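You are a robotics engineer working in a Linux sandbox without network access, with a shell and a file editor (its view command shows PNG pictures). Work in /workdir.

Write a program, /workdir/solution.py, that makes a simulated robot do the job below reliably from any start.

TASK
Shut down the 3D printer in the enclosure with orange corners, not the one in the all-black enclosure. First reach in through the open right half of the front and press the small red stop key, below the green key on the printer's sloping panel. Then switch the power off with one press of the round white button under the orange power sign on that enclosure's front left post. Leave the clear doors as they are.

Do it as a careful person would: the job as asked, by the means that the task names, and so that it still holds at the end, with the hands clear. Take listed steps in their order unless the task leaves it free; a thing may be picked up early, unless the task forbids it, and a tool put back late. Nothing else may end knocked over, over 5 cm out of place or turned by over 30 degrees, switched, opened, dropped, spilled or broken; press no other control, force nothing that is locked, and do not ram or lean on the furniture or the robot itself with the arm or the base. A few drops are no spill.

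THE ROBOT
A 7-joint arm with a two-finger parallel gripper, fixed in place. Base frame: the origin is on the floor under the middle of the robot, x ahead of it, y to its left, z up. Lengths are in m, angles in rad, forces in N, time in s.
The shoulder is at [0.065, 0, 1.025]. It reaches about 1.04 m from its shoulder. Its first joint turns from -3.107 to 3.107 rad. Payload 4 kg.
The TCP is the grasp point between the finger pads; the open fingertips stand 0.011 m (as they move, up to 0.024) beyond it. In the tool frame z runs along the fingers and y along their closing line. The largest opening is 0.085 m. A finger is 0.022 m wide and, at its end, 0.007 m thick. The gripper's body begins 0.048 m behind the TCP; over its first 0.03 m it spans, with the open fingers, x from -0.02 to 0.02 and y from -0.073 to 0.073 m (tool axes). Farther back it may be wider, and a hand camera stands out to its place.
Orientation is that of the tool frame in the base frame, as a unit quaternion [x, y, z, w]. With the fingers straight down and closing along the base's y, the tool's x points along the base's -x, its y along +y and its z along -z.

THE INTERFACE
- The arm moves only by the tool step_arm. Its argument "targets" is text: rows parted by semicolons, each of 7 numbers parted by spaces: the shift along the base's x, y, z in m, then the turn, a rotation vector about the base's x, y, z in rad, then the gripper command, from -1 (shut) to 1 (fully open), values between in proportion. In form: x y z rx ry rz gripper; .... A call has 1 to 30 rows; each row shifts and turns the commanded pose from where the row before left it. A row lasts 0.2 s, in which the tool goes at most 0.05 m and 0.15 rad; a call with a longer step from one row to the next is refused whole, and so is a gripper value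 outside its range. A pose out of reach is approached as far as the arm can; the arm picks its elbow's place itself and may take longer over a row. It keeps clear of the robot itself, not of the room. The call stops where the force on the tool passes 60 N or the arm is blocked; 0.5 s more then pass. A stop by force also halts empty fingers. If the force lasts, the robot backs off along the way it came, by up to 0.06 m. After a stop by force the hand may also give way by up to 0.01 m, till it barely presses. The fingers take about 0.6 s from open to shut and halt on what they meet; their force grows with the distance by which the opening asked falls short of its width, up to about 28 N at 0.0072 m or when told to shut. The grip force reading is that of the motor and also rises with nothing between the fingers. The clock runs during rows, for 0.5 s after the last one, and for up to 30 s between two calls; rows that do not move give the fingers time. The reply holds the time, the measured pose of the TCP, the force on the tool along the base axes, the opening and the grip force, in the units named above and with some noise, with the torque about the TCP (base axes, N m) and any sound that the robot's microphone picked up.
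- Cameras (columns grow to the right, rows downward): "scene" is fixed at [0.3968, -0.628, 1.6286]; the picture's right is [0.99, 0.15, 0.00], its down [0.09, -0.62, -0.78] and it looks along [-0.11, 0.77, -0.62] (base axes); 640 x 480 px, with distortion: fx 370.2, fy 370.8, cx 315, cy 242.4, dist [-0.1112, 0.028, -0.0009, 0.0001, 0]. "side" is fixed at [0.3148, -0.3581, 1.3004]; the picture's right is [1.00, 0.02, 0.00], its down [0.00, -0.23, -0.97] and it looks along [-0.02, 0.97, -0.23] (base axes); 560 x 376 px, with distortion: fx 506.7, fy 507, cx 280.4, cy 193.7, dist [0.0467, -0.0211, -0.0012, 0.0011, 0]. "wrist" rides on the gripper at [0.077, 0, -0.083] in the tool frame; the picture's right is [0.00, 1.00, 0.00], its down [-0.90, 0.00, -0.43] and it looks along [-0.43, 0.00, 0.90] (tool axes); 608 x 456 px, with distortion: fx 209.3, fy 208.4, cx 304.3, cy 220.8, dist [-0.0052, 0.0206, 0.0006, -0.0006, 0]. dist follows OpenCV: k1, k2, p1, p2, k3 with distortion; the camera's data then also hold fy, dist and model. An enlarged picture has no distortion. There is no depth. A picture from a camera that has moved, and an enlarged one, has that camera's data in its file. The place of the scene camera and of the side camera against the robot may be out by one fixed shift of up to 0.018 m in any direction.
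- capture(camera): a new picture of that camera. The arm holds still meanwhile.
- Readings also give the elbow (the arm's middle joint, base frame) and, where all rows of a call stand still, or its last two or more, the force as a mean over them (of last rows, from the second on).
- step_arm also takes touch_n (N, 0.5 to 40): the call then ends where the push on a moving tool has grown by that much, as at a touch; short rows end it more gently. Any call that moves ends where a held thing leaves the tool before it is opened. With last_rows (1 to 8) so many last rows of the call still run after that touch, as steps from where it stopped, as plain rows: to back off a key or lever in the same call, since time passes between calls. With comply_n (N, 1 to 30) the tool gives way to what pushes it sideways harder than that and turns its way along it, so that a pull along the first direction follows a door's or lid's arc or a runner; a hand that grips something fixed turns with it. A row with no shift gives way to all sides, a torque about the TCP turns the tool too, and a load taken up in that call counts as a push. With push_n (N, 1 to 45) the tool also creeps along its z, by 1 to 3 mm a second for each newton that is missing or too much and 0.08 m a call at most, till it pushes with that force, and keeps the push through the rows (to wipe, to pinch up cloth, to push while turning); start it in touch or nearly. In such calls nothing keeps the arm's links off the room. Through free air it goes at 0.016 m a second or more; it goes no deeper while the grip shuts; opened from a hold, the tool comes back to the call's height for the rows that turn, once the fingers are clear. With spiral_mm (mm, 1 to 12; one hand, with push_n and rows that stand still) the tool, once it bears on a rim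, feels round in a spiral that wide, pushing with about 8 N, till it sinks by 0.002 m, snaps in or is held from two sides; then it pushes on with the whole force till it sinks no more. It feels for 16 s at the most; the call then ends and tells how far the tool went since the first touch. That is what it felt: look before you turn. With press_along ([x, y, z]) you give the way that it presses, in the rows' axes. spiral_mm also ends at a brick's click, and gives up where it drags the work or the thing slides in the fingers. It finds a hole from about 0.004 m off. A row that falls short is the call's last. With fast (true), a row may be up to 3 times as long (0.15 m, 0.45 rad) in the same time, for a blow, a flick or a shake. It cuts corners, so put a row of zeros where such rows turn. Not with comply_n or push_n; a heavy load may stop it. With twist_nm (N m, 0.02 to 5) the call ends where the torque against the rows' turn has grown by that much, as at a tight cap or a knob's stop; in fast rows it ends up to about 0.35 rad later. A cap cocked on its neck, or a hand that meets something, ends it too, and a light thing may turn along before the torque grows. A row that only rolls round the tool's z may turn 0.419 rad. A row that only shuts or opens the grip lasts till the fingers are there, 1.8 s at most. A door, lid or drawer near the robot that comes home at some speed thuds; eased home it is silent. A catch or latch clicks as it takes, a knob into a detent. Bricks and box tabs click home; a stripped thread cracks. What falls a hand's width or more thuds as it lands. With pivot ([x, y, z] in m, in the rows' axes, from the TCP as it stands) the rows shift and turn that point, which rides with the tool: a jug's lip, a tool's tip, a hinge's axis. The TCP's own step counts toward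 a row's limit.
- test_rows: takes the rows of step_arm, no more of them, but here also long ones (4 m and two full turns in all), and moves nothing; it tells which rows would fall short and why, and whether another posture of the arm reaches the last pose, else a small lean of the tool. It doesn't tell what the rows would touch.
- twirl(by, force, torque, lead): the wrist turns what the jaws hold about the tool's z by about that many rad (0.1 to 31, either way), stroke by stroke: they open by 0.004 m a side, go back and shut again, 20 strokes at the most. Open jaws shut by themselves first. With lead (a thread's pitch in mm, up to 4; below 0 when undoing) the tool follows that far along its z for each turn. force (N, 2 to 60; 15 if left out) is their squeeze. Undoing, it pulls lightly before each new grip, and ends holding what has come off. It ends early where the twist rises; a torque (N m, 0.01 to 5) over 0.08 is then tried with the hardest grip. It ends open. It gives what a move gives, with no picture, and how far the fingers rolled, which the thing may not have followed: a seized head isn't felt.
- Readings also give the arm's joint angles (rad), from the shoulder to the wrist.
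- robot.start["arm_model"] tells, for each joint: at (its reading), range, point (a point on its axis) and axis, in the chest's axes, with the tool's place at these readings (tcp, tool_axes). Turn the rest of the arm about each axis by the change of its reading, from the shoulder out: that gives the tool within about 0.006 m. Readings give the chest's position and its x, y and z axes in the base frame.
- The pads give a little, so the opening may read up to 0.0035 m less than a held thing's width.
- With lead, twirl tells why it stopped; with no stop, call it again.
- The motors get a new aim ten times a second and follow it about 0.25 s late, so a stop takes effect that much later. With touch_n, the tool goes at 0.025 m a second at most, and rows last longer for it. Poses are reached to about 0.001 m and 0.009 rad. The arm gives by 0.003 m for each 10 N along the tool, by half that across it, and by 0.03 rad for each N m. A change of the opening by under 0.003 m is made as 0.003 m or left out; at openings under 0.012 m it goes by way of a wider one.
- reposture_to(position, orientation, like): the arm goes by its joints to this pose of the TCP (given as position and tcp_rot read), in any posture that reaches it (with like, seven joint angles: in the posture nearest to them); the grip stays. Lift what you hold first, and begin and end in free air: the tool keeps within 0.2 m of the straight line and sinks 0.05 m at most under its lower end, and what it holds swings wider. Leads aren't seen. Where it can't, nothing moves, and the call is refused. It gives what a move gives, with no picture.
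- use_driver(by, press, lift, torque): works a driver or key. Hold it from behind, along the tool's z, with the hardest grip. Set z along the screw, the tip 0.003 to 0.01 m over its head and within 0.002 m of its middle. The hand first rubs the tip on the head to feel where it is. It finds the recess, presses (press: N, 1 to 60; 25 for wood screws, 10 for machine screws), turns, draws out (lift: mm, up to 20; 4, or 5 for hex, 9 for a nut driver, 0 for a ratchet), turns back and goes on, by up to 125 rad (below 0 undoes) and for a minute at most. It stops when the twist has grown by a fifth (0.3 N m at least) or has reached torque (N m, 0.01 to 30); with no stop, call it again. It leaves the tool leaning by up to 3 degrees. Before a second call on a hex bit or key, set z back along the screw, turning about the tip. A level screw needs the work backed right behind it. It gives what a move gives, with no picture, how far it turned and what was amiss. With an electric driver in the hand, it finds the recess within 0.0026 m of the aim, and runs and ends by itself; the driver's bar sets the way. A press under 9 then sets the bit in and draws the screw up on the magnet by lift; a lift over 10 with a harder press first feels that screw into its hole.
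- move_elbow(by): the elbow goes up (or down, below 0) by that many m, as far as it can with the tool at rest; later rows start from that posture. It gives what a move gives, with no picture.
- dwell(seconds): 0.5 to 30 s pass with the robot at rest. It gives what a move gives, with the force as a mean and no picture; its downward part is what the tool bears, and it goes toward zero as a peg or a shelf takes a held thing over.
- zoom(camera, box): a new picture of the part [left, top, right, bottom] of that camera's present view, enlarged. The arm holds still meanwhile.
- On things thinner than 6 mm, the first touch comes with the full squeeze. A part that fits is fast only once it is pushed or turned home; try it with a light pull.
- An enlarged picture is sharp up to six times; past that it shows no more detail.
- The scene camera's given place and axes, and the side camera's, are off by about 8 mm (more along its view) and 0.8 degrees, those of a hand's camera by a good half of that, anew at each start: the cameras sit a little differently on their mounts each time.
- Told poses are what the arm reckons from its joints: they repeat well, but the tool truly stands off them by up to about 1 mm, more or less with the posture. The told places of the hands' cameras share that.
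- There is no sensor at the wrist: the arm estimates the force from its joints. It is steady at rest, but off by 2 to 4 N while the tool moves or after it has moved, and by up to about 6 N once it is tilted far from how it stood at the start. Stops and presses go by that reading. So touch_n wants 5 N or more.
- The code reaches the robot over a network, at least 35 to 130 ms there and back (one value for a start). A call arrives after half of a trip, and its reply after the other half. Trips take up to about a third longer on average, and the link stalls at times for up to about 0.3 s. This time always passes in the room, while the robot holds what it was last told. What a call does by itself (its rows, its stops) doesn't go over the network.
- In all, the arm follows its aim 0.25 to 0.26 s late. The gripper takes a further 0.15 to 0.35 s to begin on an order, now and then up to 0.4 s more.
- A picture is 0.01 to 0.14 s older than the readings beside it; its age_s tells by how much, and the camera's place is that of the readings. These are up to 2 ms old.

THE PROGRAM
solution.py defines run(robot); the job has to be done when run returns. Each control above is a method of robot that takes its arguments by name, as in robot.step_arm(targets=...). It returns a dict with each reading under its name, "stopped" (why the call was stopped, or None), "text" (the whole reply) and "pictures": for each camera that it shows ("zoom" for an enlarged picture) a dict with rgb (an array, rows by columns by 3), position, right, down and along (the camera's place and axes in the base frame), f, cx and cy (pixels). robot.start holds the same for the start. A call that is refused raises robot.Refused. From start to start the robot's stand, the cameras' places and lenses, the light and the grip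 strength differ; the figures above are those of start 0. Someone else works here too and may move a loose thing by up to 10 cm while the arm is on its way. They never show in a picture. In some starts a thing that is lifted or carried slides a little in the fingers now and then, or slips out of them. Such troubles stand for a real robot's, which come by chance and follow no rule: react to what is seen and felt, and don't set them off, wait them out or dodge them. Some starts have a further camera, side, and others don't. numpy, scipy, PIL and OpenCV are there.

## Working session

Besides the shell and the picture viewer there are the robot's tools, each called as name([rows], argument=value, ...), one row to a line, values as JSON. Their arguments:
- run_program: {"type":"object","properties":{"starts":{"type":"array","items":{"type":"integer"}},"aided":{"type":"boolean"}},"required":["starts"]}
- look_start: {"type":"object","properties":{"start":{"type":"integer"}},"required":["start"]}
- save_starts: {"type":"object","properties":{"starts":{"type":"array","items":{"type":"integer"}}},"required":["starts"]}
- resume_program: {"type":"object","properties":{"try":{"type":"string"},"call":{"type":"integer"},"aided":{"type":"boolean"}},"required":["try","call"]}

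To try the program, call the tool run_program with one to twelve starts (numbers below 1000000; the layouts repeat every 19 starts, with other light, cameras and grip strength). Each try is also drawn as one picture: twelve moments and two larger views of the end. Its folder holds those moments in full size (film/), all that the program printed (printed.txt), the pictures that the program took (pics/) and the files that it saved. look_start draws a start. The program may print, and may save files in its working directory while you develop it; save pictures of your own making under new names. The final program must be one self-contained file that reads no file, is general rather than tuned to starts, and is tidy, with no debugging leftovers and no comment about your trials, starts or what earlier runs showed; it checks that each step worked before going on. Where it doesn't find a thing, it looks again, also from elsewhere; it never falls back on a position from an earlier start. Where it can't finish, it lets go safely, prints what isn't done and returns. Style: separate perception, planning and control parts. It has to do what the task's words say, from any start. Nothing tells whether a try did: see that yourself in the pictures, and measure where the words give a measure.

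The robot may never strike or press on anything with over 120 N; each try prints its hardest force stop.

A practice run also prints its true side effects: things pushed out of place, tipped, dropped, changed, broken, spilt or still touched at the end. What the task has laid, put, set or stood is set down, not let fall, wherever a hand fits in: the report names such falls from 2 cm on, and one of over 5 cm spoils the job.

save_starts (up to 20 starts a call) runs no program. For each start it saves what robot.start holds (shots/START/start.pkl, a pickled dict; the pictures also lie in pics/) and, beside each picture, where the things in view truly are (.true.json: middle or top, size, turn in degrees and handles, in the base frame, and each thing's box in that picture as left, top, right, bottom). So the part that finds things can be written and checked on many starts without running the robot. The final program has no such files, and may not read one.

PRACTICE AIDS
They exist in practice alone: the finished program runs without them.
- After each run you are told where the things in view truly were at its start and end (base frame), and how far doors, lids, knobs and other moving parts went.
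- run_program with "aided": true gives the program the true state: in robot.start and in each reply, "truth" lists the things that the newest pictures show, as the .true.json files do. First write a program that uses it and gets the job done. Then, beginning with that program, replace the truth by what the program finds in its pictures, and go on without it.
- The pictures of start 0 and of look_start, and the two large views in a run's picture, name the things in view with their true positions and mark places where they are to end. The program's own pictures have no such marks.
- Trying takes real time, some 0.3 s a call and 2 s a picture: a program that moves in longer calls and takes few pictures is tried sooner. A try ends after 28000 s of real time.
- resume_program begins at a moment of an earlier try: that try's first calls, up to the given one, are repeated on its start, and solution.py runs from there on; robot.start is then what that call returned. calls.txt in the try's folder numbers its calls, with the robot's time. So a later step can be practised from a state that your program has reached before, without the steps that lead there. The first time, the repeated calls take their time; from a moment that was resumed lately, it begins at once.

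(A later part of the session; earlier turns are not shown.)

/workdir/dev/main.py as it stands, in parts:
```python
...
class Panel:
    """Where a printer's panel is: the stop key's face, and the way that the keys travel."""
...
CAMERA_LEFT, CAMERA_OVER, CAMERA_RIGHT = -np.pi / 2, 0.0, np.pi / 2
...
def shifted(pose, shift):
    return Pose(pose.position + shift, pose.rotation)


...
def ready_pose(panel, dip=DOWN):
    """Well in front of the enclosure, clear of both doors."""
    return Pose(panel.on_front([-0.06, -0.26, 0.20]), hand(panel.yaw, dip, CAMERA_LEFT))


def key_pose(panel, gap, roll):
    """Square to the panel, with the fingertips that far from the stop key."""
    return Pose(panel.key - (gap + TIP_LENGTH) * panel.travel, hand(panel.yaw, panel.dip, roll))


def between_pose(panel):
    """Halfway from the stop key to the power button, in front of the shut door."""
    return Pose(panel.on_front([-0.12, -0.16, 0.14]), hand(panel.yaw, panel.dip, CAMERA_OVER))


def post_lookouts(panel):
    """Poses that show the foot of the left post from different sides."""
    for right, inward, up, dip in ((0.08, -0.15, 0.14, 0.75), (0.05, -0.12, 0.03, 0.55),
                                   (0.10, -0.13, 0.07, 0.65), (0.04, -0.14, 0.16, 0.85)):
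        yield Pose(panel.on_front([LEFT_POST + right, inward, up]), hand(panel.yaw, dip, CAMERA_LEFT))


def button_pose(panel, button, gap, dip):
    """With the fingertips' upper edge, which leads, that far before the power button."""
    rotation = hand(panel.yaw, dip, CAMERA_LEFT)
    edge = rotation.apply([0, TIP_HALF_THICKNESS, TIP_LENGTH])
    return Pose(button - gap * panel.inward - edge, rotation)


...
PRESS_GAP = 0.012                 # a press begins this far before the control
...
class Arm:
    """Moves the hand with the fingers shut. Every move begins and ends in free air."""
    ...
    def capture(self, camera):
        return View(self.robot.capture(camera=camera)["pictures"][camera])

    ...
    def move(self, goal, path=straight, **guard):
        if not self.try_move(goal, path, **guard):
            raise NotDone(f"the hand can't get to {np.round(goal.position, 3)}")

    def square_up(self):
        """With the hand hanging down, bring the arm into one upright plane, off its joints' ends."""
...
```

```bash
cd /workdir; ls; ls dev runs; cat dev/main.py
```

```text
dev
mont.py
pics
runs
shots
solution.py
start0
dev:
exp1.py
exp2.py
main.py
p0.py
rect.py

runs:
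002_start0
003_start0
003_start10
003_start2
003_start5
004_start10
004_start5
005_start0
005_start10
005_start18
005_start5
006_start0
007_start10
007_start5
"""Shut down the 3D printer in the enclosure with orange corners.

The program looks for printer panels in the cameras' pictures and keeps the one that has orange
corner brackets around it. It measures that panel with the hand camera from several sides, which
also shows how the camera sits on its mount. With the shut fingertips it presses the stop key and
then the power button, listens for each click, and looks whether the display has gone dark.

Lengths are in m, angles in rad, forces in N.
"""
from collections import namedtuple

import cv2
import numpy as np
from scipy.optimize import least_squares
from scipy.spatial.transform import Rotation

UP = np.array([0.0, 0.0, 1.0])

# The printer's panel, from the stop key's face: to the right, up the slope, into the panel.
PANEL_MARKS = np.array([
    [0.0, 0.0, 0.0],              # red stop key
    [0.0, 0.0217, 0.0],           # green key
    [0.0284, -0.0148, 0.0026],    # the teal label's corners, anticlockwise from the lower left
    [0.0879, -0.0148, 0.0026],
    [0.0879, 0.0366, 0.0026],
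    [0.0284, 0.0366, 0.0026]])
PANEL_DIP = np.radians(43)        # of the keys' travel, below the level
DISPLAY_PATCH = ((-0.062, -0.029), (0.009, 0.028))    # the text to the right of the shut door

# The enclosure's front, from the stop key: to the right, inward, upward.
LEFT_POST, RIGHT_POST = -0.313, 0.187
FRONT = -0.022
BRACKET_HEIGHTS = (-0.085, -0.018, 0.400)
BUTTON_DIAMETER = 0.032

# The shut fingers, from the TCP.
TIP_LENGTH = 0.024
TIP_HALF_THICKNESS = 0.007


class NotDone(Exception):
    """A step of the job could not be carried out."""


def unit(vector):
    return vector / np.linalg.norm(vector, axis=-1, keepdims=True)


# ------------------------------------------------------------------------------------------------
# Perception
# ------------------------------------------------------------------------------------------------

# Hue from, hue to (degrees), least saturation, least value.
RED = (340, 24, 0.35, 0.15)
GREEN = (80, 152, 0.30, 0.12)
TEAL = (145, 195, 0.30, 0.12)
ORANGE = (355, 24, 0.60, 0.15)

NO_MOUNT_ERROR = np.zeros(6)
Sighting = namedtuple("Sighting", "view pixels")


class View:
    """A picture and its camera. A mount error is a shift and a turn in the camera's own axes."""

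    def __init__(self, picture):
        self.rgb = picture["rgb"]
        self.size = np.array(self.rgb.shape[1::-1])
        self.position = np.array(picture["position"], float)
        self.axes = Rotation.from_matrix(
            np.column_stack([picture["right"], picture["down"], picture["along"]]))
        self.focal = np.array([picture["f"], picture.get("fy", picture["f"])], float)
        self.centre = np.array([picture["cx"], picture["cy"]], float)
        self.dist = np.array(picture.get("dist", np.zeros(5)), float)

    def pose(self, mount):
        return (self.position + self.axes.apply(mount[:3]),
                self.axes * Rotation.from_rotvec(mount[3:]))

    def project(self, points, mount=NO_MOUNT_ERROR):
        position, axes = self.pose(mount)
        local = (points - position) @ axes.as_matrix()
        depth = np.maximum(local[..., 2], 1e-3)
        x, y = local[..., 0] / depth, local[..., 1] / depth
        k1, k2, p1, p2, k3 = self.dist
        r2 = np.minimum(x * x + y * y, 4.0)
        gain = 1 + r2 * (k1 + r2 * (k2 + r2 * k3))
        bent = np.stack([x * gain + 2 * p1 * x * y + p2 * (r2 + 2 * x * x),
                         y * gain + 2 * p2 * x * y + p1 * (r2 + 2 * y * y)], axis=-1)
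        return bent * self.focal + self.centre

    def rays(self, pixels, mount=NO_MOUNT_ERROR):
        """The camera's place and the directions of these pixels, in the base frame."""
        position, axes = self.pose(mount)
        bent = (np.reshape(pixels, (-1, 1, 2)) - self.centre) / self.focal
        flat = cv2.undistortPoints(bent, np.eye(3), self.dist).reshape(-1, 2)
        return position, axes.apply(unit(np.column_stack([flat, np.ones(len(flat))])))

    def shows(self, points, mount=NO_MOUNT_ERROR):
        pixels = self.project(points, mount)
        return bool(np.all((pixels > 0) & (pixels < self.size - 1)))

    def sample(self, image, points, mount=NO_MOUNT_ERROR):
        """The image's values at a grid of points in the room; zero outside the picture."""
        pixels = np.clip(self.project(points, mount), -9, self.size + 9).astype(np.float32)
        return cv2.remap(image.astype(np.float32), pixels, None, cv2.INTER_LINEAR)

    def mask(self, colour):
        first, last, saturation, value = colour
        smooth = cv2.GaussianBlur(self.rgb.astype(np.float32) / 255, (0, 0), 0.8)
        h, s, v = cv2.split(cv2.cvtColor(smooth, cv2.COLOR_RGB2HSV))
        in_hue = (h - first) % 360 <= (last - first) % 360
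        return (in_hue & (s > saturation) & (v > value)).astype(np.uint8)


class Panel:
    """Where a printer's panel is: the stop key's face, and the way that the keys travel."""

    def __init__(self, key, yaw, dip=PANEL_DIP):
        self.key, self.yaw, self.dip = key, yaw, dip
        self.inward = np.array([np.cos(yaw), np.sin(yaw), 0.0])
        self.right = np.cross(self.inward, UP)
        self.travel = self.inward * np.cos(dip) - UP * np.sin(dip)
        self.uphill = np.cross(self.right, self.travel)

    def on_slope(self, offsets):
        return self.key + np.asarray(offsets) @ np.array([self.right, self.uphill, self.travel])

    def on_front(self, offsets):
        return self.key + np.asarray(offsets) @ np.array([self.right, self.inward, UP])


def outlines(mask, least_area):
    found = cv2.findContours(mask, cv2.RETR_EXTERNAL, cv2.CHAIN_APPROX_NONE)[0]
    return sorted((c for c in found if cv2.contourArea(c) >= least_area),
                  key=cv2.contourArea, reverse=True)


def find_discs(mask, least_area, least_fill):
    """Middle and longest diameter of each round blob. Lettering may leave gaps in it."""
    discs = []
    for outline in outlines(mask, least_area):
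        hull = cv2.convexHull(outline)
        if len(hull) < 6 or cv2.contourArea(outline) < least_fill * cv2.contourArea(hull):
            continue
        m = cv2.moments(hull)
        scatter = np.array([[m["mu20"], m["mu11"]], [m["mu11"], m["mu02"]]]) / m["m00"]
        middle = np.array([m["m10"], m["m01"]]) / m["m00"]
        short, long = 4 * np.sqrt(np.abs(np.linalg.eigvalsh(scatter)))
        offsets = hull[:, 0] - middle
        rim = np.sqrt(np.sum(offsets @ np.linalg.pinv(scatter) * offsets, axis=1)) / 2
        if short > 0.35 * long and rim.max() < 1.1 + 2 / long:
            discs.append((middle, long))
    return discs


def fit_quadrangle(outline):
    """The corners where the four straight sides of an outline meet, or None."""
    hull = cv2.convexHull(outline)
    rough = cv2.approxPolyDP(hull, 0.04 * cv2.arcLength(hull, True), True)[:, 0].astype(float)
    if len(rough) != 4 or cv2.contourArea(outline) < 0.85 * cv2.contourArea(hull):
        return None
    points, sides = outline[:, 0].astype(np.float32), []
    for a, b in zip(rough, np.roll(rough, -1, axis=0)):
        length, way = np.linalg.norm(b - a), unit(b - a)
        along, across = (points - a) @ way, (points - a) @ [-way[1], way[0]]
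        on_side = (abs(along / length - 0.5) < 0.38) & (abs(across) < 2 + 0.06 * length)
        if on_side.sum() < 5:
            return None
        dx, dy, x, y = cv2.fitLine(points[on_side], cv2.DIST_HUBER, 0, 0.01, 0.01).ravel()
        sides.append(np.cross([x, y, 1], [x + dx, y + dy, 1]))
    corners = np.cross(np.roll(sides, 1, axis=0), sides)
    return corners[:, :2] / corners[:, 2:]


def intersect(origins, directions):
    """The point nearest to all these lines, and its largest distance from one of them."""
    across = np.eye(3) - directions[:, :, None] * directions[:, None, :]
    point = np.linalg.lstsq(across.sum(0), np.einsum("nij,nj->i", across, origins), rcond=None)[0]
    return point, np.linalg.norm(np.cross(point - origins, directions), axis=1).max()


def rough_panel(sighting):
    """A panel's pose from one picture: the label's level edges give its yaw."""
    position, rays = sighting.view.rays(sighting.pixels)
    level = np.cross(np.cross(rays[2], rays[3]) + np.cross(rays[5], rays[4]), UP)
    right = level * np.sign(level @ (rays[3] - rays[2]))
    yaw = np.arctan2(right[0], -right[1])
    key, miss = intersect(position - Panel(np.zeros(3), yaw).on_slope(PANEL_MARKS), rays)
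    return Panel(key, yaw), miss if (key - position) @ rays[0] > 0 else np.inf


def fit_panel(sightings):
    """The panel, the camera's mount error and the marks' misfit, from one camera's sightings."""
    guess, _ = rough_panel(sightings[-1])
    usual = np.array([PANEL_DIP, 1.0, *NO_MOUNT_ERROR])
    spread = np.array([0.03, 0.01] + [0.005] * 3 + [0.008] * 3)
    mark_noise = 0.0003

    def residuals(x):
        marks = Panel(x[:3], x[3], x[4]).on_slope(PANEL_MARKS * x[5])
        misses = [(view.project(marks, x[6:]) - pixels) / view.focal
                  * np.linalg.norm(guess.key - view.position) for view, pixels in sightings]
        return np.concatenate([(x[4:] - usual) / spread, np.ravel(misses) / mark_noise])

    fit = least_squares(residuals, [*guess.key, guess.yaw, *usual], x_scale="jac")
    misfit = mark_noise * np.sqrt(np.mean(fit.fun[len(usual):] ** 2))
    return Panel(fit.x[:3], fit.x[3], fit.x[4]), fit.x[6:], misfit


def find_panels(view):
    """Sightings of a teal label that has a green key over a red one at its left."""
    reds, greens = (find_discs(view.mask(colour), 15, 0.3) for colour in (RED, GREEN))
    pairs = [(red, green) for red, red_size in reds for green, green_size in greens
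             if 0.6 < red_size / green_size < 1.6 and np.linalg.norm(red - green) < 2.5 * red_size]
    sightings = []
    for outline in outlines(view.mask(TEAL), 200):
        corners = fit_quadrangle(outline)
        if corners is None or np.any((corners < 2) | (corners > view.size - 3)):
            continue
        middle = corners.mean(axis=0)
        for red, green in pairs:
            basis = np.array([middle - (red + green) / 2, green - red])
            x, y = ((corners - middle) @ np.linalg.pinv(basis)).T
            sighting = Sighting(view, np.vstack([red, green, corners[np.argsort(np.arctan2(y, x))]]))
            if rough_panel(sighting)[1] < 0.004 and fit_panel([sighting])[2] < 0.001:
                sightings.append(sighting)
    return sightings


def zoom_box(view, middle, width):
    """A box in the picture's own shape, as near to that middle as the picture's edges allow."""
    half = view.size / view.size[0] * np.clip(width, view.size[0] / 6, view.size[0]) / 2
    middle = np.clip(middle, half, view.size - half)
    return [int(v) for v in (*(middle - half), *(middle + half))]


def box_around(view, panel):
    """A box that holds the keys, the label and the display where they are expected."""
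    pixels = view.project(panel.on_slope([[x, y, 0] for x in (-0.07, 0.11) for y in (-0.04, 0.06)]))
    width = np.max(np.ptp(pixels, axis=0) * view.size[0] / view.size)
    return zoom_box(view, (pixels.min(axis=0) + pixels.max(axis=0)) / 2, width)


def label_boxes(view):
    """Boxes that between them hold each teal blob and the room for two keys beside it."""
    boxes = []
    for outline in outlines(view.mask(TEAL), 20):
        middle, radius = cv2.minEnclosingCircle(outline)
        low, high = np.array(middle) - 2 * radius, np.array(middle) + 2 * radius
        if not any(np.all(box[:2] <= low) and np.all(box[2:] >= high) for box in boxes):
            boxes.append(zoom_box(view, middle, max(view.size[0] / 4, 7 * radius)))
    return boxes


def grid(xs, ys, step):
    return np.meshgrid(np.arange(*xs, step), np.arange(*ys, step))


def has_orange_corners(view, panel):
    """Whether most of the corner brackets that this picture would show are orange."""
    orange, step = view.mask(ORANGE), 0.004
    in_view = found = 0
    for post in (LEFT_POST, RIGHT_POST):
        for height in BRACKET_HEIGHTS:
            x, z = grid((post - 0.035, post + 0.035), (height - 0.022, height + 0.022), step)
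            points = panel.on_front(np.stack([x, np.full_like(x, FRONT), z], axis=-1))
            is_orange = view.sample(orange, points).sum() * step ** 2 > 0.0003
            found += is_orange
            in_view += is_orange or view.shows(points)
    return found >= 3 and found > in_view / 2


def find_button(view, panel, mount):
    """The pixel of a white disc on the left post that has an orange sign over it, or None."""
    whiteness = cv2.GaussianBlur(view.rgb, (0, 0), 0.8).min(axis=2)
    orange = view.mask(ORANGE)
    for level in range(70, 230, 20):
        white = cv2.morphologyEx((whiteness > level).astype(np.uint8), cv2.MORPH_OPEN,
                                 cv2.getStructuringElement(cv2.MORPH_ELLIPSE, (7, 7)))
        for middle, diameter in find_discs(white, 100, 0.9):
            position, (ray,) = view.rays(middle, mount)
            if ray @ panel.inward < 0.3:
                continue
            reach = (panel.on_front([0, FRONT, 0]) - position) @ panel.inward / (ray @ panel.inward)
            point = position + reach * ray
            size = diameter / view.focal[0] * reach * (ray @ view.axes.apply([0, 0, 1]))
            x, z = grid((-0.012, 0.012), (0.028, 0.052), 0.003)
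            sign = point + x[..., None] * panel.right + z[..., None] * UP
            if (abs((point - panel.key) @ panel.right - LEFT_POST) < 0.08
                    and 0.75 < size / BUTTON_DIAMETER < 1.6
                    and view.sample(orange, sign, mount).mean() > 0.3):
                return middle
    return None


def locate_button(sightings, mount):
    """The power button's middle, or None unless sightings from far enough apart agree on it."""
    if len(sightings) < 2:
        return None
    origins, rays = zip(*(view.rays(pixel, mount) for view, pixel in sightings))
    rays = np.vstack(rays)
    point, miss = intersect(np.array(origins), rays)
    return point if miss < 0.003 and (rays @ rays.T).min() < np.cos(0.25) else None


def text_share(sighting):
    """The share of the display that is covered by thin bright strokes."""
    panel, step = fit_panel([sighting])[0], 0.0003
    x, y = grid(*DISPLAY_PATCH, step)
    points = panel.on_slope(np.stack([x, y, np.full_like(x, PANEL_MARKS[-1, 2])], axis=-1))
    patch = sighting.view.sample(sighting.view.rgb.mean(axis=2), points)
    strokes = cv2.morphologyEx(patch, cv2.MORPH_TOPHAT, np.ones((13, 13), np.uint8))
    return float(np.mean(strokes > 50))


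# ------------------------------------------------------------------------------------------------
# Planning
# ------------------------------------------------------------------------------------------------

Pose = namedtuple("Pose", "position rotation")
CAMERA_LEFT, CAMERA_OVER, CAMERA_RIGHT = -np.pi / 2, 0.0, np.pi / 2
DOWN = np.pi / 2


def hand(yaw, dip, roll):
    """Fingers toward that yaw, dipping below the level, with the camera rolled from the top."""
    ahead = np.array([np.cos(yaw), np.sin(yaw), 0.0])
    z = ahead * np.cos(dip) - UP * np.sin(dip)
    x = ahead * np.sin(dip) + UP * np.cos(dip)
    upright = Rotation.from_matrix(np.column_stack([x, np.cross(z, x), z]))
    return upright * Rotation.from_rotvec([0, 0, roll])


def straight(start, goal, step=0.03, turn=0.11):
    """The poses after each of equal rows from start to goal."""
    shift = goal.position - start.position
    spin = (goal.rotation * start.rotation.inv()).as_rotvec()
    count = int(max(np.linalg.norm(shift) / step, np.linalg.norm(spin) / turn)) + 1
    return [Pose(start.position + t * shift, Rotation.from_rotvec(t * spin) * start.rotation)
            for t in np.linspace(0, 1, count + 1)[1:]]


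def swing(start, goal):
    """Like straight, but round the robot's upright axis, so as to stay off the robot itself."""
    a, b = (complex(*pose.position[:2]) for pose in (start, goal))
    poses = straight(start, goal, step=0.02)
    places = a * (b / a) ** np.linspace(0, 1, len(poses) + 1)[1:]
    return [Pose(np.array([place.real, place.imag, pose.position[2]]), pose.rotation)
            for place, pose in zip(places, poses)]


def shifted(pose, shift):
    return Pose(pose.position + shift, pose.rotation)


def lookouts(start):
    """Poses to search from, no farther out than the hand stood at the start."""
    radius, bearing = np.hypot(*start.position[:2]), np.arctan2(*start.position[1::-1])
    for yaw in bearing + np.radians([0, -30, 30, -60, 60, -90, 90]):
        place = np.array([radius * np.cos(yaw), radius * np.sin(yaw), start.position[2]])
        yield (Pose(place, hand(yaw, DOWN, CAMERA_LEFT)),
               Pose(place, hand(yaw, np.radians(55), CAMERA_OVER)))


def ready_pose(panel, dip=DOWN):
    """Well in front of the enclosure, clear of both doors."""
    return Pose(panel.on_front([-0.06, -0.26, 0.20]), hand(panel.yaw, dip, CAMERA_LEFT))


def key_pose(panel, gap, roll):
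    """Square to the panel, with the fingertips that far from the stop key."""
    return Pose(panel.key - (gap + TIP_LENGTH) * panel.travel, hand(panel.yaw, panel.dip, roll))


def between_pose(panel):
    """Halfway from the stop key to the power button, in front of the shut door."""
    return Pose(panel.on_front([-0.12, -0.16, 0.14]), hand(panel.yaw, panel.dip, CAMERA_OVER))


def post_lookouts(panel):
    """Poses that show the foot of the left post from different sides."""
    for right, inward, up, dip in ((0.08, -0.15, 0.14, 0.75), (0.05, -0.12, 0.03, 0.55),
                                   (0.10, -0.13, 0.07, 0.65), (0.04, -0.14, 0.16, 0.85)):
        yield Pose(panel.on_front([LEFT_POST + right, inward, up]), hand(panel.yaw, dip, CAMERA_LEFT))


def button_pose(panel, button, gap, dip):
    """With the fingertips' upper edge, which leads, that far before the power button."""
    rotation = hand(panel.yaw, dip, CAMERA_LEFT)
    edge = rotation.apply([0, TIP_HALF_THICKNESS, TIP_LENGTH])
    return Pose(button - gap * panel.inward - edge, rotation)


# ------------------------------------------------------------------------------------------------
# Control
# ------------------------------------------------------------------------------------------------

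MAX_ROWS = 30
ARM_GIVE = 0.0003                 # m for each N
PRESS_GAP = 0.012                 # a press begins this far before the control
PRESS_FORCES = (12, 24, 40)


class Arm:
    """Moves the hand with the fingers shut. Every move begins and ends in free air."""

    def __init__(self, robot):
        self.robot = robot
        self.reading = robot.start
        self.trail = []

    @property
    def pose(self):
        return Pose(np.array(self.reading["position"]), Rotation.from_quat(self.reading["tcp_rot"]))

    def capture(self, camera):
        return View(self.robot.capture(camera=camera)["pictures"][camera])

    def zoom(self, camera, box):
        return View(self.robot.zoom(camera=camera, box=box)["pictures"]["zoom"])

    def rows(self, poses):
        steps = [(*(b.position - a.position), *(b.rotation * a.rotation.inv()).as_rotvec())
                 for a, b in zip([self.pose, *poses], poses)]
        return "; ".join(" ".join(f"{v:.5f}" for v in step) + " -1" for step in steps)

    def reaches(self, *poses):
        return "would fall short" not in self.robot.test_rows(targets=self.rows(poses))

    def is_at(self, goal):
        return (np.linalg.norm(self.pose.position - goal.position) < 0.003
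                and (self.pose.rotation * goal.rotation.inv()).magnitude() < 0.03)

    def try_move(self, goal, path=straight, **guard):
        """Whether the hand got there. It stays where it is if the way is out of reach."""
        for _ in range(3):
            poses = path(self.pose, goal)
            poses = (poses + poses[-1:])[:MAX_ROWS]
            if not self.reaches(*poses):
                return False
            self.reading = self.robot.step_arm(targets=self.rows(poses), **guard)
            if self.reading["stopped"]:
                raise NotDone(f"the hand was stopped on its way: {self.reading['stopped']}")
            if self.is_at(goal):
                return True
        return False

    def move(self, goal, path=straight, **guard):
        if not self.try_move(goal, path, **guard):
            raise NotDone(f"the hand can't get to {np.round(goal.position, 3)}")

    def square_up(self):
        """With the hand hanging down, bring the arm into one upright plane, off its joints' ends."""
        joints = self.reading["joint angles"]
        if max(abs(joints[2]), abs(joints[4])) < 0.3:
            return
        x, y, _ = self.pose.position - self.robot.start["arm_model"]["point"][0]
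        like = [float(np.arctan2(y, x)), 0.0, 0.0, joints[3], 0.0, joints[5], joints[6]]
        try:
            self.reading = self.robot.reposture_to(
                position=self.reading["position"], orientation=self.reading["tcp_rot"], like=like)
        except self.robot.Refused:
            print("The arm keeps its posture.")

    def press(self, way, force):
        """One slow push that ends at that force and backs off at once. Whether it clicked."""
        start, back_rows = self.pose, 2
        stroke = PRESS_GAP + 0.010 + force * ARM_GIVE
        depths = [*np.linspace(0, stroke, MAX_ROWS - back_rows + 1)[1:], stroke - 0.01, stroke - 0.02]
        self.reading = self.robot.step_arm(
            targets=self.rows([shifted(start, depth * way) for depth in depths]),
            touch_n=force, last_rows=back_rows)
        return "click" in str(self.reading.get("heard"))


# ------------------------------------------------------------------------------------------------
# The job
# ------------------------------------------------------------------------------------------------

class Shutdown:
    def __init__(self, robot):
        self.arm = Arm(robot)
        self.cameras = [name for name in ("scene", "side") if name in robot.start["pictures"]]
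        self.panel = None
        self.mount = NO_MOUNT_ERROR
        self.lit_share = None
        self.to_do = ["press the stop key", "switch the power off"]

    def search(self, cameras):
        """The panel of the printer in the enclosure with orange corners, or None."""
        for camera in cameras:
            view = self.arm.capture(camera)
            for box in label_boxes(view)[:10]:
                for sighting in find_panels(self.arm.zoom(camera, box)):
                    panel = fit_panel([sighting])[0]
                    if has_orange_corners(view, panel):
                        return panel
        return None

    def find_printer(self):
        self.panel = self.search(self.cameras)
        for hanging, looking in lookouts(self.arm.pose):
            if self.panel is not None:
                break
            if self.arm.try_move(hanging, swing):
                self.arm.square_up()
                self.arm.try_move(looking)
                self.panel = self.search(["wrist", *self.cameras])
                self.arm.move(hanging)
        if self.panel is None:
            raise NotDone("no printer was seen in an enclosure with orange corners")
        self.arm.move(ready_pose(self.panel), swing)
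        self.arm.square_up()

    def sight_panel(self):
        """The hand camera's sighting of the chosen panel, or None."""
        view = self.arm.capture("wrist")
        for box in [box_around(view, self.panel), *label_boxes(view)[:4]]:
            for sighting in find_panels(self.arm.zoom("wrist", box)):
                if np.linalg.norm(rough_panel(sighting)[0].key - self.panel.key) < 0.15:
                    return sighting
        return None

    def measure_panel(self, extra_gap):
        """Look while rolling about the line of the press, which cancels the camera's offset."""
        sightings = []
        for plan in (lambda: ready_pose(self.panel, dip=np.radians(70)),
                     lambda: key_pose(self.panel, 0.17 + extra_gap, CAMERA_LEFT),
                     lambda: key_pose(self.panel, 0.17 + extra_gap, CAMERA_OVER),
                     lambda: key_pose(self.panel, 0.17 + extra_gap, CAMERA_RIGHT),
                     lambda: key_pose(self.panel, 0.10 + extra_gap, CAMERA_RIGHT)):
            if not self.arm.try_move(plan()):
                continue
            sighting = self.sight_panel()
            if sighting is not None:
                sightings.append(sighting)
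                self.panel, self.mount, misfit = fit_panel(sightings)
                print("DBG panel", np.round(self.panel.key, 4), np.degrees([self.panel.yaw, self.panel.dip]).round(2), (1000 * self.mount).round(1), round(misfit * 1000, 2), text_share(sighting), self.arm.reading["joint angles"])
        return len(sightings) >= 4 and misfit < 0.0008

    def press_stop_key(self):
        if not any(self.measure_panel(extra_gap) for extra_gap in (0.0, 0.02)):
            raise NotDone("the stop key could not be measured well enough")
        for force in PRESS_FORCES:
            self.arm.move(key_pose(self.panel, PRESS_GAP, CAMERA_RIGHT), touch_n=10)
            print("DBG pre", self.arm.reading["position"], self.arm.reading["joint angles"])
            clicked = self.arm.press(self.panel.travel, force)
            print("DBG key", self.arm.reading["text"])
            if clicked:
                self.arm.move(key_pose(self.panel, 0.17, CAMERA_RIGHT))
                return
        raise NotDone("the stop key did not click")

    def display_is_lit(self):
        for gap in (0.17, 0.19, 0.15):
            self.arm.move(key_pose(self.panel, gap, CAMERA_OVER))
            sighting = self.sight_panel()
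            if sighting is not None:
                print("DBG text", text_share(sighting))
                return text_share(sighting) > 0.03
        raise NotDone("the display could not be seen")

    def measure_button(self):
        sightings = []
        for pose in post_lookouts(self.panel):
            if not self.arm.try_move(pose):
                print("DBG lookout out of reach")
                continue
            view = self.arm.capture("wrist")
            pixel = find_button(view, self.panel, self.mount)
            print("DBG pixel", pixel, self.arm.reading["joint angles"])
            if pixel is not None:
                sightings.append(Sighting(view, pixel))
            button = locate_button(sightings, self.mount)
            if button is not None:
                print("DBG button", button.round(4))
                return button
        raise NotDone("the power button was not found")

    def switch_off(self):
        if not self.display_is_lit():
            raise NotDone("the display is dark already, so the power button was left alone")
        for force in PRESS_FORCES:
            self.arm.move(between_pose(self.panel))
            button = self.measure_button() - 0.004 * self.panel.inward
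            dip = 0.5
            self.arm.move(button_pose(self.panel, button, 0.045, dip))
            self.arm.move(button_pose(self.panel, button, PRESS_GAP, dip), touch_n=10)
            print("DBG pre", self.arm.reading["position"], self.arm.reading["joint angles"])
            clicked = self.arm.press(self.panel.inward, force)
            print("DBG but", self.arm.reading["text"])
            self.arm.move(button_pose(self.panel, button, 0.045, dip))
            self.arm.move(next(post_lookouts(self.panel)))
            self.arm.move(between_pose(self.panel))
            if not self.display_is_lit():
                return
            if clicked:
                raise NotDone("the power button clicked, but the display is still lit")
        raise NotDone("the power button did not click")

    def carry_out(self):
        self.find_printer()
        self.press_stop_key()
        self.to_do.pop(0)
        self.switch_off()
        self.to_do.pop(0)
        self.arm.move(ready_pose(self.panel, dip=np.radians(70)))


def run(robot):
    job = Shutdown(robot)
    try:
        job.carry_out()
    except (NotDone, robot.Refused) as trouble:
        print(f"Stopped: {trouble}. Not done: {', '.join(job.to_do)}.")
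    else:
        print("The stop key was pressed and the power is off.")
```

```bash
cd /workdir; cat dev/exp2.py; cat mont.py
```

```text
def run(robot):
    T = {t['name']: t for t in robot.start['truth']}
    P = Panel(np.array(T['orange enclosure printer stop key']['handles'][0]), np.pi/4)
    B = np.array(T['orange enclosure power button']['handles'][0])
    arm = Arm(robot)
    def now(r): return [t['now'] for n in ('stop key', 'start key', 'power button') for t in r['truth'] if n in t['name']]
    arm.move(ready_pose(P), swing)
    arm.square_up()
    arm.move(key_pose(P, 0.17, CAMERA_OVER)); arm.capture('wrist')
    arm.move(key_pose(P, 0.17, CAMERA_RIGHT))
    def trial(home, way):
        out = []
        for i in range(6):
            arm.move(shifted(home, 0.0004*i*way + 0.001*P.uphill))
            arm.press(way, 12)
            out.append(arm.reading.get('heard'))
        print('last_rows', out); out = []
        for i in range(6):
            arm.move(shifted(home, 0.0004*i*way + 0.001*P.uphill)); s = arm.pose
            r = arm.reading = robot.step_arm(targets=arm.rows([shifted(s, d*way) for d in np.linspace(0, .0256, 29)[1:]]), touch_n=12)
            r2 = arm.reading = robot.step_arm(targets=arm.rows(straight(arm.pose, home)))
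            out.append((r.get('heard'), now(r), r2.get('heard')))
        print('held', out)
        for i in range(5):
            arm.move(shifted(home, (0.004+0.0004*i)*way + 0.001*P.uphill)); f0 = np.array(arm.reading['ft_force']); out = []
            for k in range(14):
                r = arm.reading = robot.step_arm(targets=';'.join([' '.join('%.5f' % a for a in [*(way*0.001), 0, 0, 0, -1])]*2))
                f = -(np.array(r['ft_force']) - f0) @ way
                out.append('%.1f/%.1f%s' % (f, 1000*max(now(r)), '*'*str(r.get('heard')).count('click')))
                if f > 10: break
            r = arm.reading = robot.step_arm(targets=';'.join([' '.join('%.5f' % a for a in [*(-way*0.01), 0, 0, 0, -1])]*2))
            print('steps', ' '.join(out), r.get('heard'))
    trial(key_pose(P, PRESS_GAP, CAMERA_RIGHT), P.travel)
    arm.move(key_pose(P, 0.17, CAMERA_RIGHT)); arm.move(between_pose(P))
    L = list(post_lookouts(P)); arm.move(L[0]); arm.move(L[1])
    arm.move(button_pose(P, B, 0.045, 0.5))
    trial(button_pose(P, B, PRESS_GAP, 0.5), P.inward)
import cv2,numpy as np,sys,os
def mont(files,out,cols=3,size=(608,456)):
    ims=[]
    for f in files:
        im=cv2.imread(f); im=cv2.resize(im,size,interpolation=cv2.INTER_AREA)
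        cv2.putText(im,'/'.join(f.split('/')[-3::2]),(5,20),0,.6,(0,255,255),2); ims.append(im)
    while len(ims)%cols: ims.append(np.zeros_like(ims[0]))
    cv2.imwrite(out,np.vstack([np.hstack(ims[i:i+cols]) for i in range(0,len(ims),cols)]))
if __name__=='__main__': mont(sys.argv[2:],sys.argv[1])
```

```bash
cd /workdir; cat > dev/exp3.py <<'EOF'

def run(robot):
    T = {t['name']: t for t in robot.start['truth']}
    P = Panel(np.array(T['orange enclosure printer stop key']['handles'][0]), np.pi/4)
    B = np.array(T['orange enclosure power button']['handles'][0])
    arm = Arm(robot)
    def now(r): return [t['now'] for n in ('stop key', 'start key', 'power button') for t in r['truth'] if n in t['name']]
    arm.move(ready_pose(P), swing)
    arm.square_up()
    arm.move(key_pose(P, 0.17, CAMERA_OVER)); arm.capture('wrist')
    arm.move(key_pose(P, 0.17, CAMERA_RIGHT))
    def rows(way, steps): return ';'.join(' '.join('%.5f' % a for a in [*(way*s), 0, 0, 0, -1]) for s in steps)
    def trial(home, way, over):
        for n in (1, 3):
            out = []
            for err in (-0.004, -0.003, -0.002, -0.001, 0, 0.001, 0.002, 0.003):
                arm.move(shifted(home, 0.001*P.uphill)); f0 = np.array(arm.reading['ft_force'])
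                d = PRESS_GAP + over + err
                r = arm.reading = robot.step_arm(targets=rows(way, [d/n]*n))
                f = -(np.array(r['ft_force']) - f0) @ way
                s = '%.0f/%.1f%s' % (f, 1000*max(now(r) or [0]), '*'*str(r.get('heard')).count('click'))
                r = arm.reading = robot.step_arm(targets=rows(way, [-d]))
                out.append(s + '+'*str(r.get('heard')).count('click'))
            print('held', n, ' '.join(out))
        for n in (1, 3):
            out = []
            for err in (-0.004, -0.003, -0.002, -0.001, 0, 0.001, 0.002, 0.003):
                arm.move(shifted(home, 0.001*P.uphill))
                d = PRESS_GAP + over + err
                r = arm.reading = robot.step_arm(targets=rows(way, [d/n]*n + [0, 0, -d]))
                out.append('%d' % str(r.get('heard')).count('click'))
            print('onecall', n, ' '.join(out))
    trial(key_pose(P, PRESS_GAP, CAMERA_RIGHT), P.travel, 0.007)
    arm.move(key_pose(P, 0.17, CAMERA_RIGHT)); arm.move(between_pose(P))
    L = list(post_lookouts(P)); arm.move(L[0]); arm.move(L[1]); arm.capture('wrist')
    print(T['orange enclosure power button'])
    arm.move(button_pose(P, B, 0.045, 0.5))
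    trial(button_pose(P, B, PRESS_GAP, 0.5), P.inward, 0.008)
EOF
cat dev/main.py dev/exp3.py > solution.py
```

```text
(no output)
```

run_program(starts=[5,10], aided=true)

```text
start 5: the program ran to its end; ended at 218 s after 242 calls; force stops 0; side effects: none; picture: runs/008_start5/film.png
truly, at the start (base frame, m): orange enclosure printer stop key middle [0.501, 0.377, 0.958], slid to -0.0 (shut 0.0, open 0.002); orange enclosure power button middle [0.256, 0.578, 0.979], slid to -0.0 (shut 0.0, open 0.003); orange enclosure left door middle [0.357, 0.483, 1.146], turned to 0.0 degrees (shut 0.0, open 130.0); orange enclosure right door middle [0.568, 0.143, 1.146], turned to 121.0 degrees (shut 0.0, open 130.0); orange enclosure printer dial middle [0.419, 0.467, 0.969], turned to -50.0 degrees (shut -50.0, open 50.0); orange enclosure printer start key middle [0.512, 0.388, 0.974], slid to -0.0 (shut 0.0, open 0.002); orange enclosure light key middle [0.612, 0.327, 1.347], slid to -0.0 (shut 0.0, open 0.002); orange nozzle drawer middle [0.444, 0.522, 0.84], slid to 0.0 (shut 0.0, open 0.16); orange tool drawer middle [0.57, 0.396, 0.84], slid to 0.0 (shut 0.0, open 0.16); blue cable clamp middle [0.616, 0.569, 1.005], turned -37.0 degrees; orange enclosure print head middle [0.697, 0.516, 1.062], slid to 0.078 (shut -0.11, open 0.11); unfinished blue print middle [0.684, 0.497, 0.998], turned -40.0 degrees; filament feed tube middle [0.738, 0.471, 1.242]
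truly, at the end (base frame, m): orange enclosure printer stop key middle [0.501, 0.377, 0.958], slid to -0.0 (shut 0.0, open 0.002); orange enclosure power button middle [0.256, 0.578, 0.979], slid to -0.0 (shut 0.0, open 0.003); orange enclosure printer dial middle [0.419, 0.467, 0.969], turned to -50.0 degrees (shut -50.0, open 50.0); orange enclosure left door middle [0.357, 0.483, 1.146], turned to 0.0 degrees (shut 0.0, open 130.0); orange nozzle drawer middle [0.444, 0.522, 0.84], slid to 0.0 (shut 0.0, open 0.16); orange enclosure printer start key middle [0.512, 0.388, 0.974], slid to -0.0 (shut 0.0, open 0.002); blue cable clamp middle [0.616, 0.569, 1.005], turned -37.0 degrees; orange enclosure printer gantry middle [0.598, 0.663, 1.04], slid to -0.0 (shut -0.006, open 0.19); orange tool drawer middle [0.57, 0.396, 0.84], slid to 0.0 (shut 0.0, open 0.16)
truly, parts that move: orange enclosure printer stop key slides from 0 (shut) to 2 (open) mm: -0 at the start, -0 to 2 on the way, -0 at the end; orange enclosure power button slides from 0 (shut) to 3 (open) mm: -0 at the start, -0 to 3 on the way, -0 at the end; orange enclosure left door turns from 0 (shut) to 130 (open) degrees: 0 at the start, 0 to 0 on the way, 0 at the end; orange enclosure right door turns from 0 (shut) to 130 (open) degrees: 121 at the start, 121 to 121 on the way, 121 at the end; orange enclosure printer dial turns from -50 (shut) to 50 (open) degrees: -50 at the start, -50 to -50 on the way, -50 at the end; orange enclosure printer start key slides from 0 (shut) to 2 (open) mm: -0 at the start, -0 to -0 on the way, -0 at the end; orange enclosure light key slides from 0 (shut) to 2 (open) mm: -0 at the start, -0 to -0 on the way, -0 at the end; orange nozzle drawer slides from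 0 (shut) to 160 (open) mm: 0 at the start, 0 to 0 on the way, 0 at the end
held 1 3/1.8* 4/2.0* 10/2.0* 12/2.0* 13/2.0* 17/2.0* 16/2.0* 19/2.0*
held 3 5/1.6* 6/1.7* 7/2.0* 9/2.0* 12/2.0* 14/2.0* 14/2.0* 19/2.0*
onecall 1 1 1 1 1 1 1 1 1
onecall 3 1 1 1 1 1 1 1 1
{'name': 'orange enclosure power button', 'centre': [0.256, 0.578, 0.979], 'handles': [[0.252, 0.574, 0.979]], 'moves': 'slides', 'axis': [0.71, 0.71, 0.0], 'now': -0.0, 'shut_open': [0.0, 0.003]}
held 1 1/2.0* 1/3.0* 7/3.0* 6/3.0* 9/3.0* 10/3.0* 15/3.0* 15/3.0*
held 3 2/1.4*+ 5/3.0* 5/3.0* 4/3.0* 13/3.0* 10/3.0* 12/3.0* 12/3.0*
onecall 1 1 1 1 1 1 1 1 1
onecall 3 1 1 1 1 1 1 1 1

start 10: the program ran to its end; ended at 201 s after 243 calls; force stops 3, the hardest at 60 N; side effects: none; picture: runs/008_start10/film.png
truly, at the start (base frame, m): orange enclosure printer stop key middle [0.572, 0.306, 0.958], slid to -0.0 (shut 0.0, open 0.002); orange enclosure power button middle [0.327, 0.507, 0.979], slid to -0.0 (shut 0.0, open 0.003); orange enclosure right door middle [0.639, 0.072, 1.146], turned to 121.0 degrees (shut 0.0, open 130.0); orange enclosure left door middle [0.427, 0.412, 1.146], turned to 0.0 degrees (shut 0.0, open 130.0); orange enclosure printer start key middle [0.583, 0.317, 0.974], slid to -0.0 (shut 0.0, open 0.002); orange enclosure printer dial middle [0.49, 0.397, 0.969], turned to -50.0 degrees (shut -50.0, open 50.0)
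truly, at the end (base frame, m): orange enclosure printer stop key middle [0.572, 0.306, 0.958], slid to -0.0 (shut 0.0, open 0.002); orange enclosure power button middle [0.327, 0.507, 0.979], slid to -0.0 (shut 0.0, open 0.003); orange enclosure printer dial middle [0.49, 0.397, 0.969], turned to -50.0 degrees (shut -50.0, open 50.0); orange enclosure left door middle [0.427, 0.412, 1.146], turned to 0.0 degrees (shut 0.0, open 130.0); orange nozzle drawer middle [0.515, 0.451, 0.84], slid to 0.0 (shut 0.0, open 0.16); orange enclosure printer start key middle [0.583, 0.317, 0.974], slid to -0.0 (shut 0.0, open 0.002); blue cable clamp middle [0.686, 0.499, 1.005], turned -37.0 degrees; orange enclosure printer gantry middle [0.669, 0.593, 1.04], slid to -0.0 (shut -0.006, open 0.19); orange tool drawer middle [0.641, 0.325, 0.84], slid to 0.0 (shut 0.0, open 0.16)
truly, parts that move: orange enclosure printer stop key slides from 0 (shut) to 2 (open) mm: -0 at the start, -0 to 2 on the way, -0 at the end; orange enclosure power button slides from 0 (shut) to 3 (open) mm: -0 at the start, -0 to 3 on the way, -0 at the end; orange enclosure right door turns from 0 (shut) to 130 (open) degrees: 121 at the start, 121 to 121 on the way, 121 at the end; orange enclosure left door turns from 0 (shut) to 130 (open) degrees: 0 at the start, 0 to 0 on the way, 0 at the end; orange enclosure printer start key slides from 0 (shut) to 2 (open) mm: -0 at the start, -0 to -0 on the way, -0 at the end; orange enclosure printer dial turns from -50 (shut) to 50 (open) degrees: -50 at the start, -50 to -50 on the way, -50 at the end; orange tool drawer slides from 0 (shut) to 160 (open) mm: 0 at the start, 0 to 0 on the way, 0 at the end; orange nozzle drawer slides from 0 (shut) to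 160 (open) mm: 0 at the start, 0 to 0 on the way, 0 at the end
held 1 4/1.9* 6/1.9* 7/2.0* 10/2.0* 12/2.0* 12/2.0* 18/2.0* 20/2.0*
held 3 4/1.5* 5/2.0* 5/2.0* 10/2.0* 12/2.0* 13/2.0* 15/2.0* 16/2.0*
onecall 1 1 1 1 1 1 2 1 1
onecall 3 1 1 1 1 1 1 1 1
{'name': 'orange enclosure power button', 'centre': [0.327, 0.507, 0.979], 'handles': [[0.323, 0.503, 0.979]], 'moves': 'slides', 'axis': [0.71, 0.71, 0.0], 'now': -0.0, 'shut_open': [0.0, 0.003]}
held 1 2/2.1* 1/2.9* 5/3.0* 7/3.0* 8/3.0* 11/3.0* 11/3.0* 2/2.8**
held 3 3/2.3* 4/2.5* 2/3.0* 7/3.0* 7/3.0* 10/3.0* 11/3.0* 15/3.0*
onecall 1 0 1 1 1 2 1 1 1
onecall 3 1 1 1 1 1 1 1 1
```

```bash
cd /workdir; grep -n -i -B0 "stop" runs/008_start10/calls.txt | cut -c1-260 | head; sed -n 20,30p runs/008_start10/calls.txt | cut -c1-260
```

```text
20 22.9 s step_arm
21 23.0 s test_rows
22 23.9 s step_arm
23 24.7 s step_arm
24 25.7 s step_arm
25 25.7 s test_rows
26 26.7 s step_arm
27 27.4 s step_arm
28 28.2 s step_arm
29 28.2 s test_rows
30 29.2 s step_arm
```

```bash
cd /workdir; python3 - <<'EOF'
s=open('dev/exp3.py').read()
a=s.index("    def trial"); b=s.index("    trial(key_pose")
s=s[:a]+'''    def trial(home, way, over):
        for n in (4, 7):
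            out = []
            for err in (-0.003, -0.002, -0.001, 0, 0.001, 0.002, 0.003, -0.0015, 0.0005, 0.0025):
                arm.move(shifted(home, 0.001*P.uphill)); f0 = np.array(arm.reading['ft_force'])
                d = PRESS_GAP + over + err
                r = arm.reading = robot.step_arm(targets=rows(way, [d/n]*n))
                f = -(np.array(r['ft_force']) - f0) @ way
                s = '%.0f/%.1f%s%s' % (f, 1000*max(now(r) or [0]), '*'*str(r.get('heard')).count('click'), '!' if r['stopped'] else '')
                r = arm.reading = robot.step_arm(targets=rows(way, [-d/2]*2))
                out.append(s + '+'*str(r.get('heard')).count('click'))
            print('held', n, ' '.join(out))
'''+s[b:].replace("0.008)","0.009)").replace("0.007)","0.008)").replace("    print(T['orange enclosure power button'])\n","")
open('dev/exp4.py','w').write(s)
EOF
cat dev/main.py dev/exp4.py > solution.py
```

```text
(no output)
```

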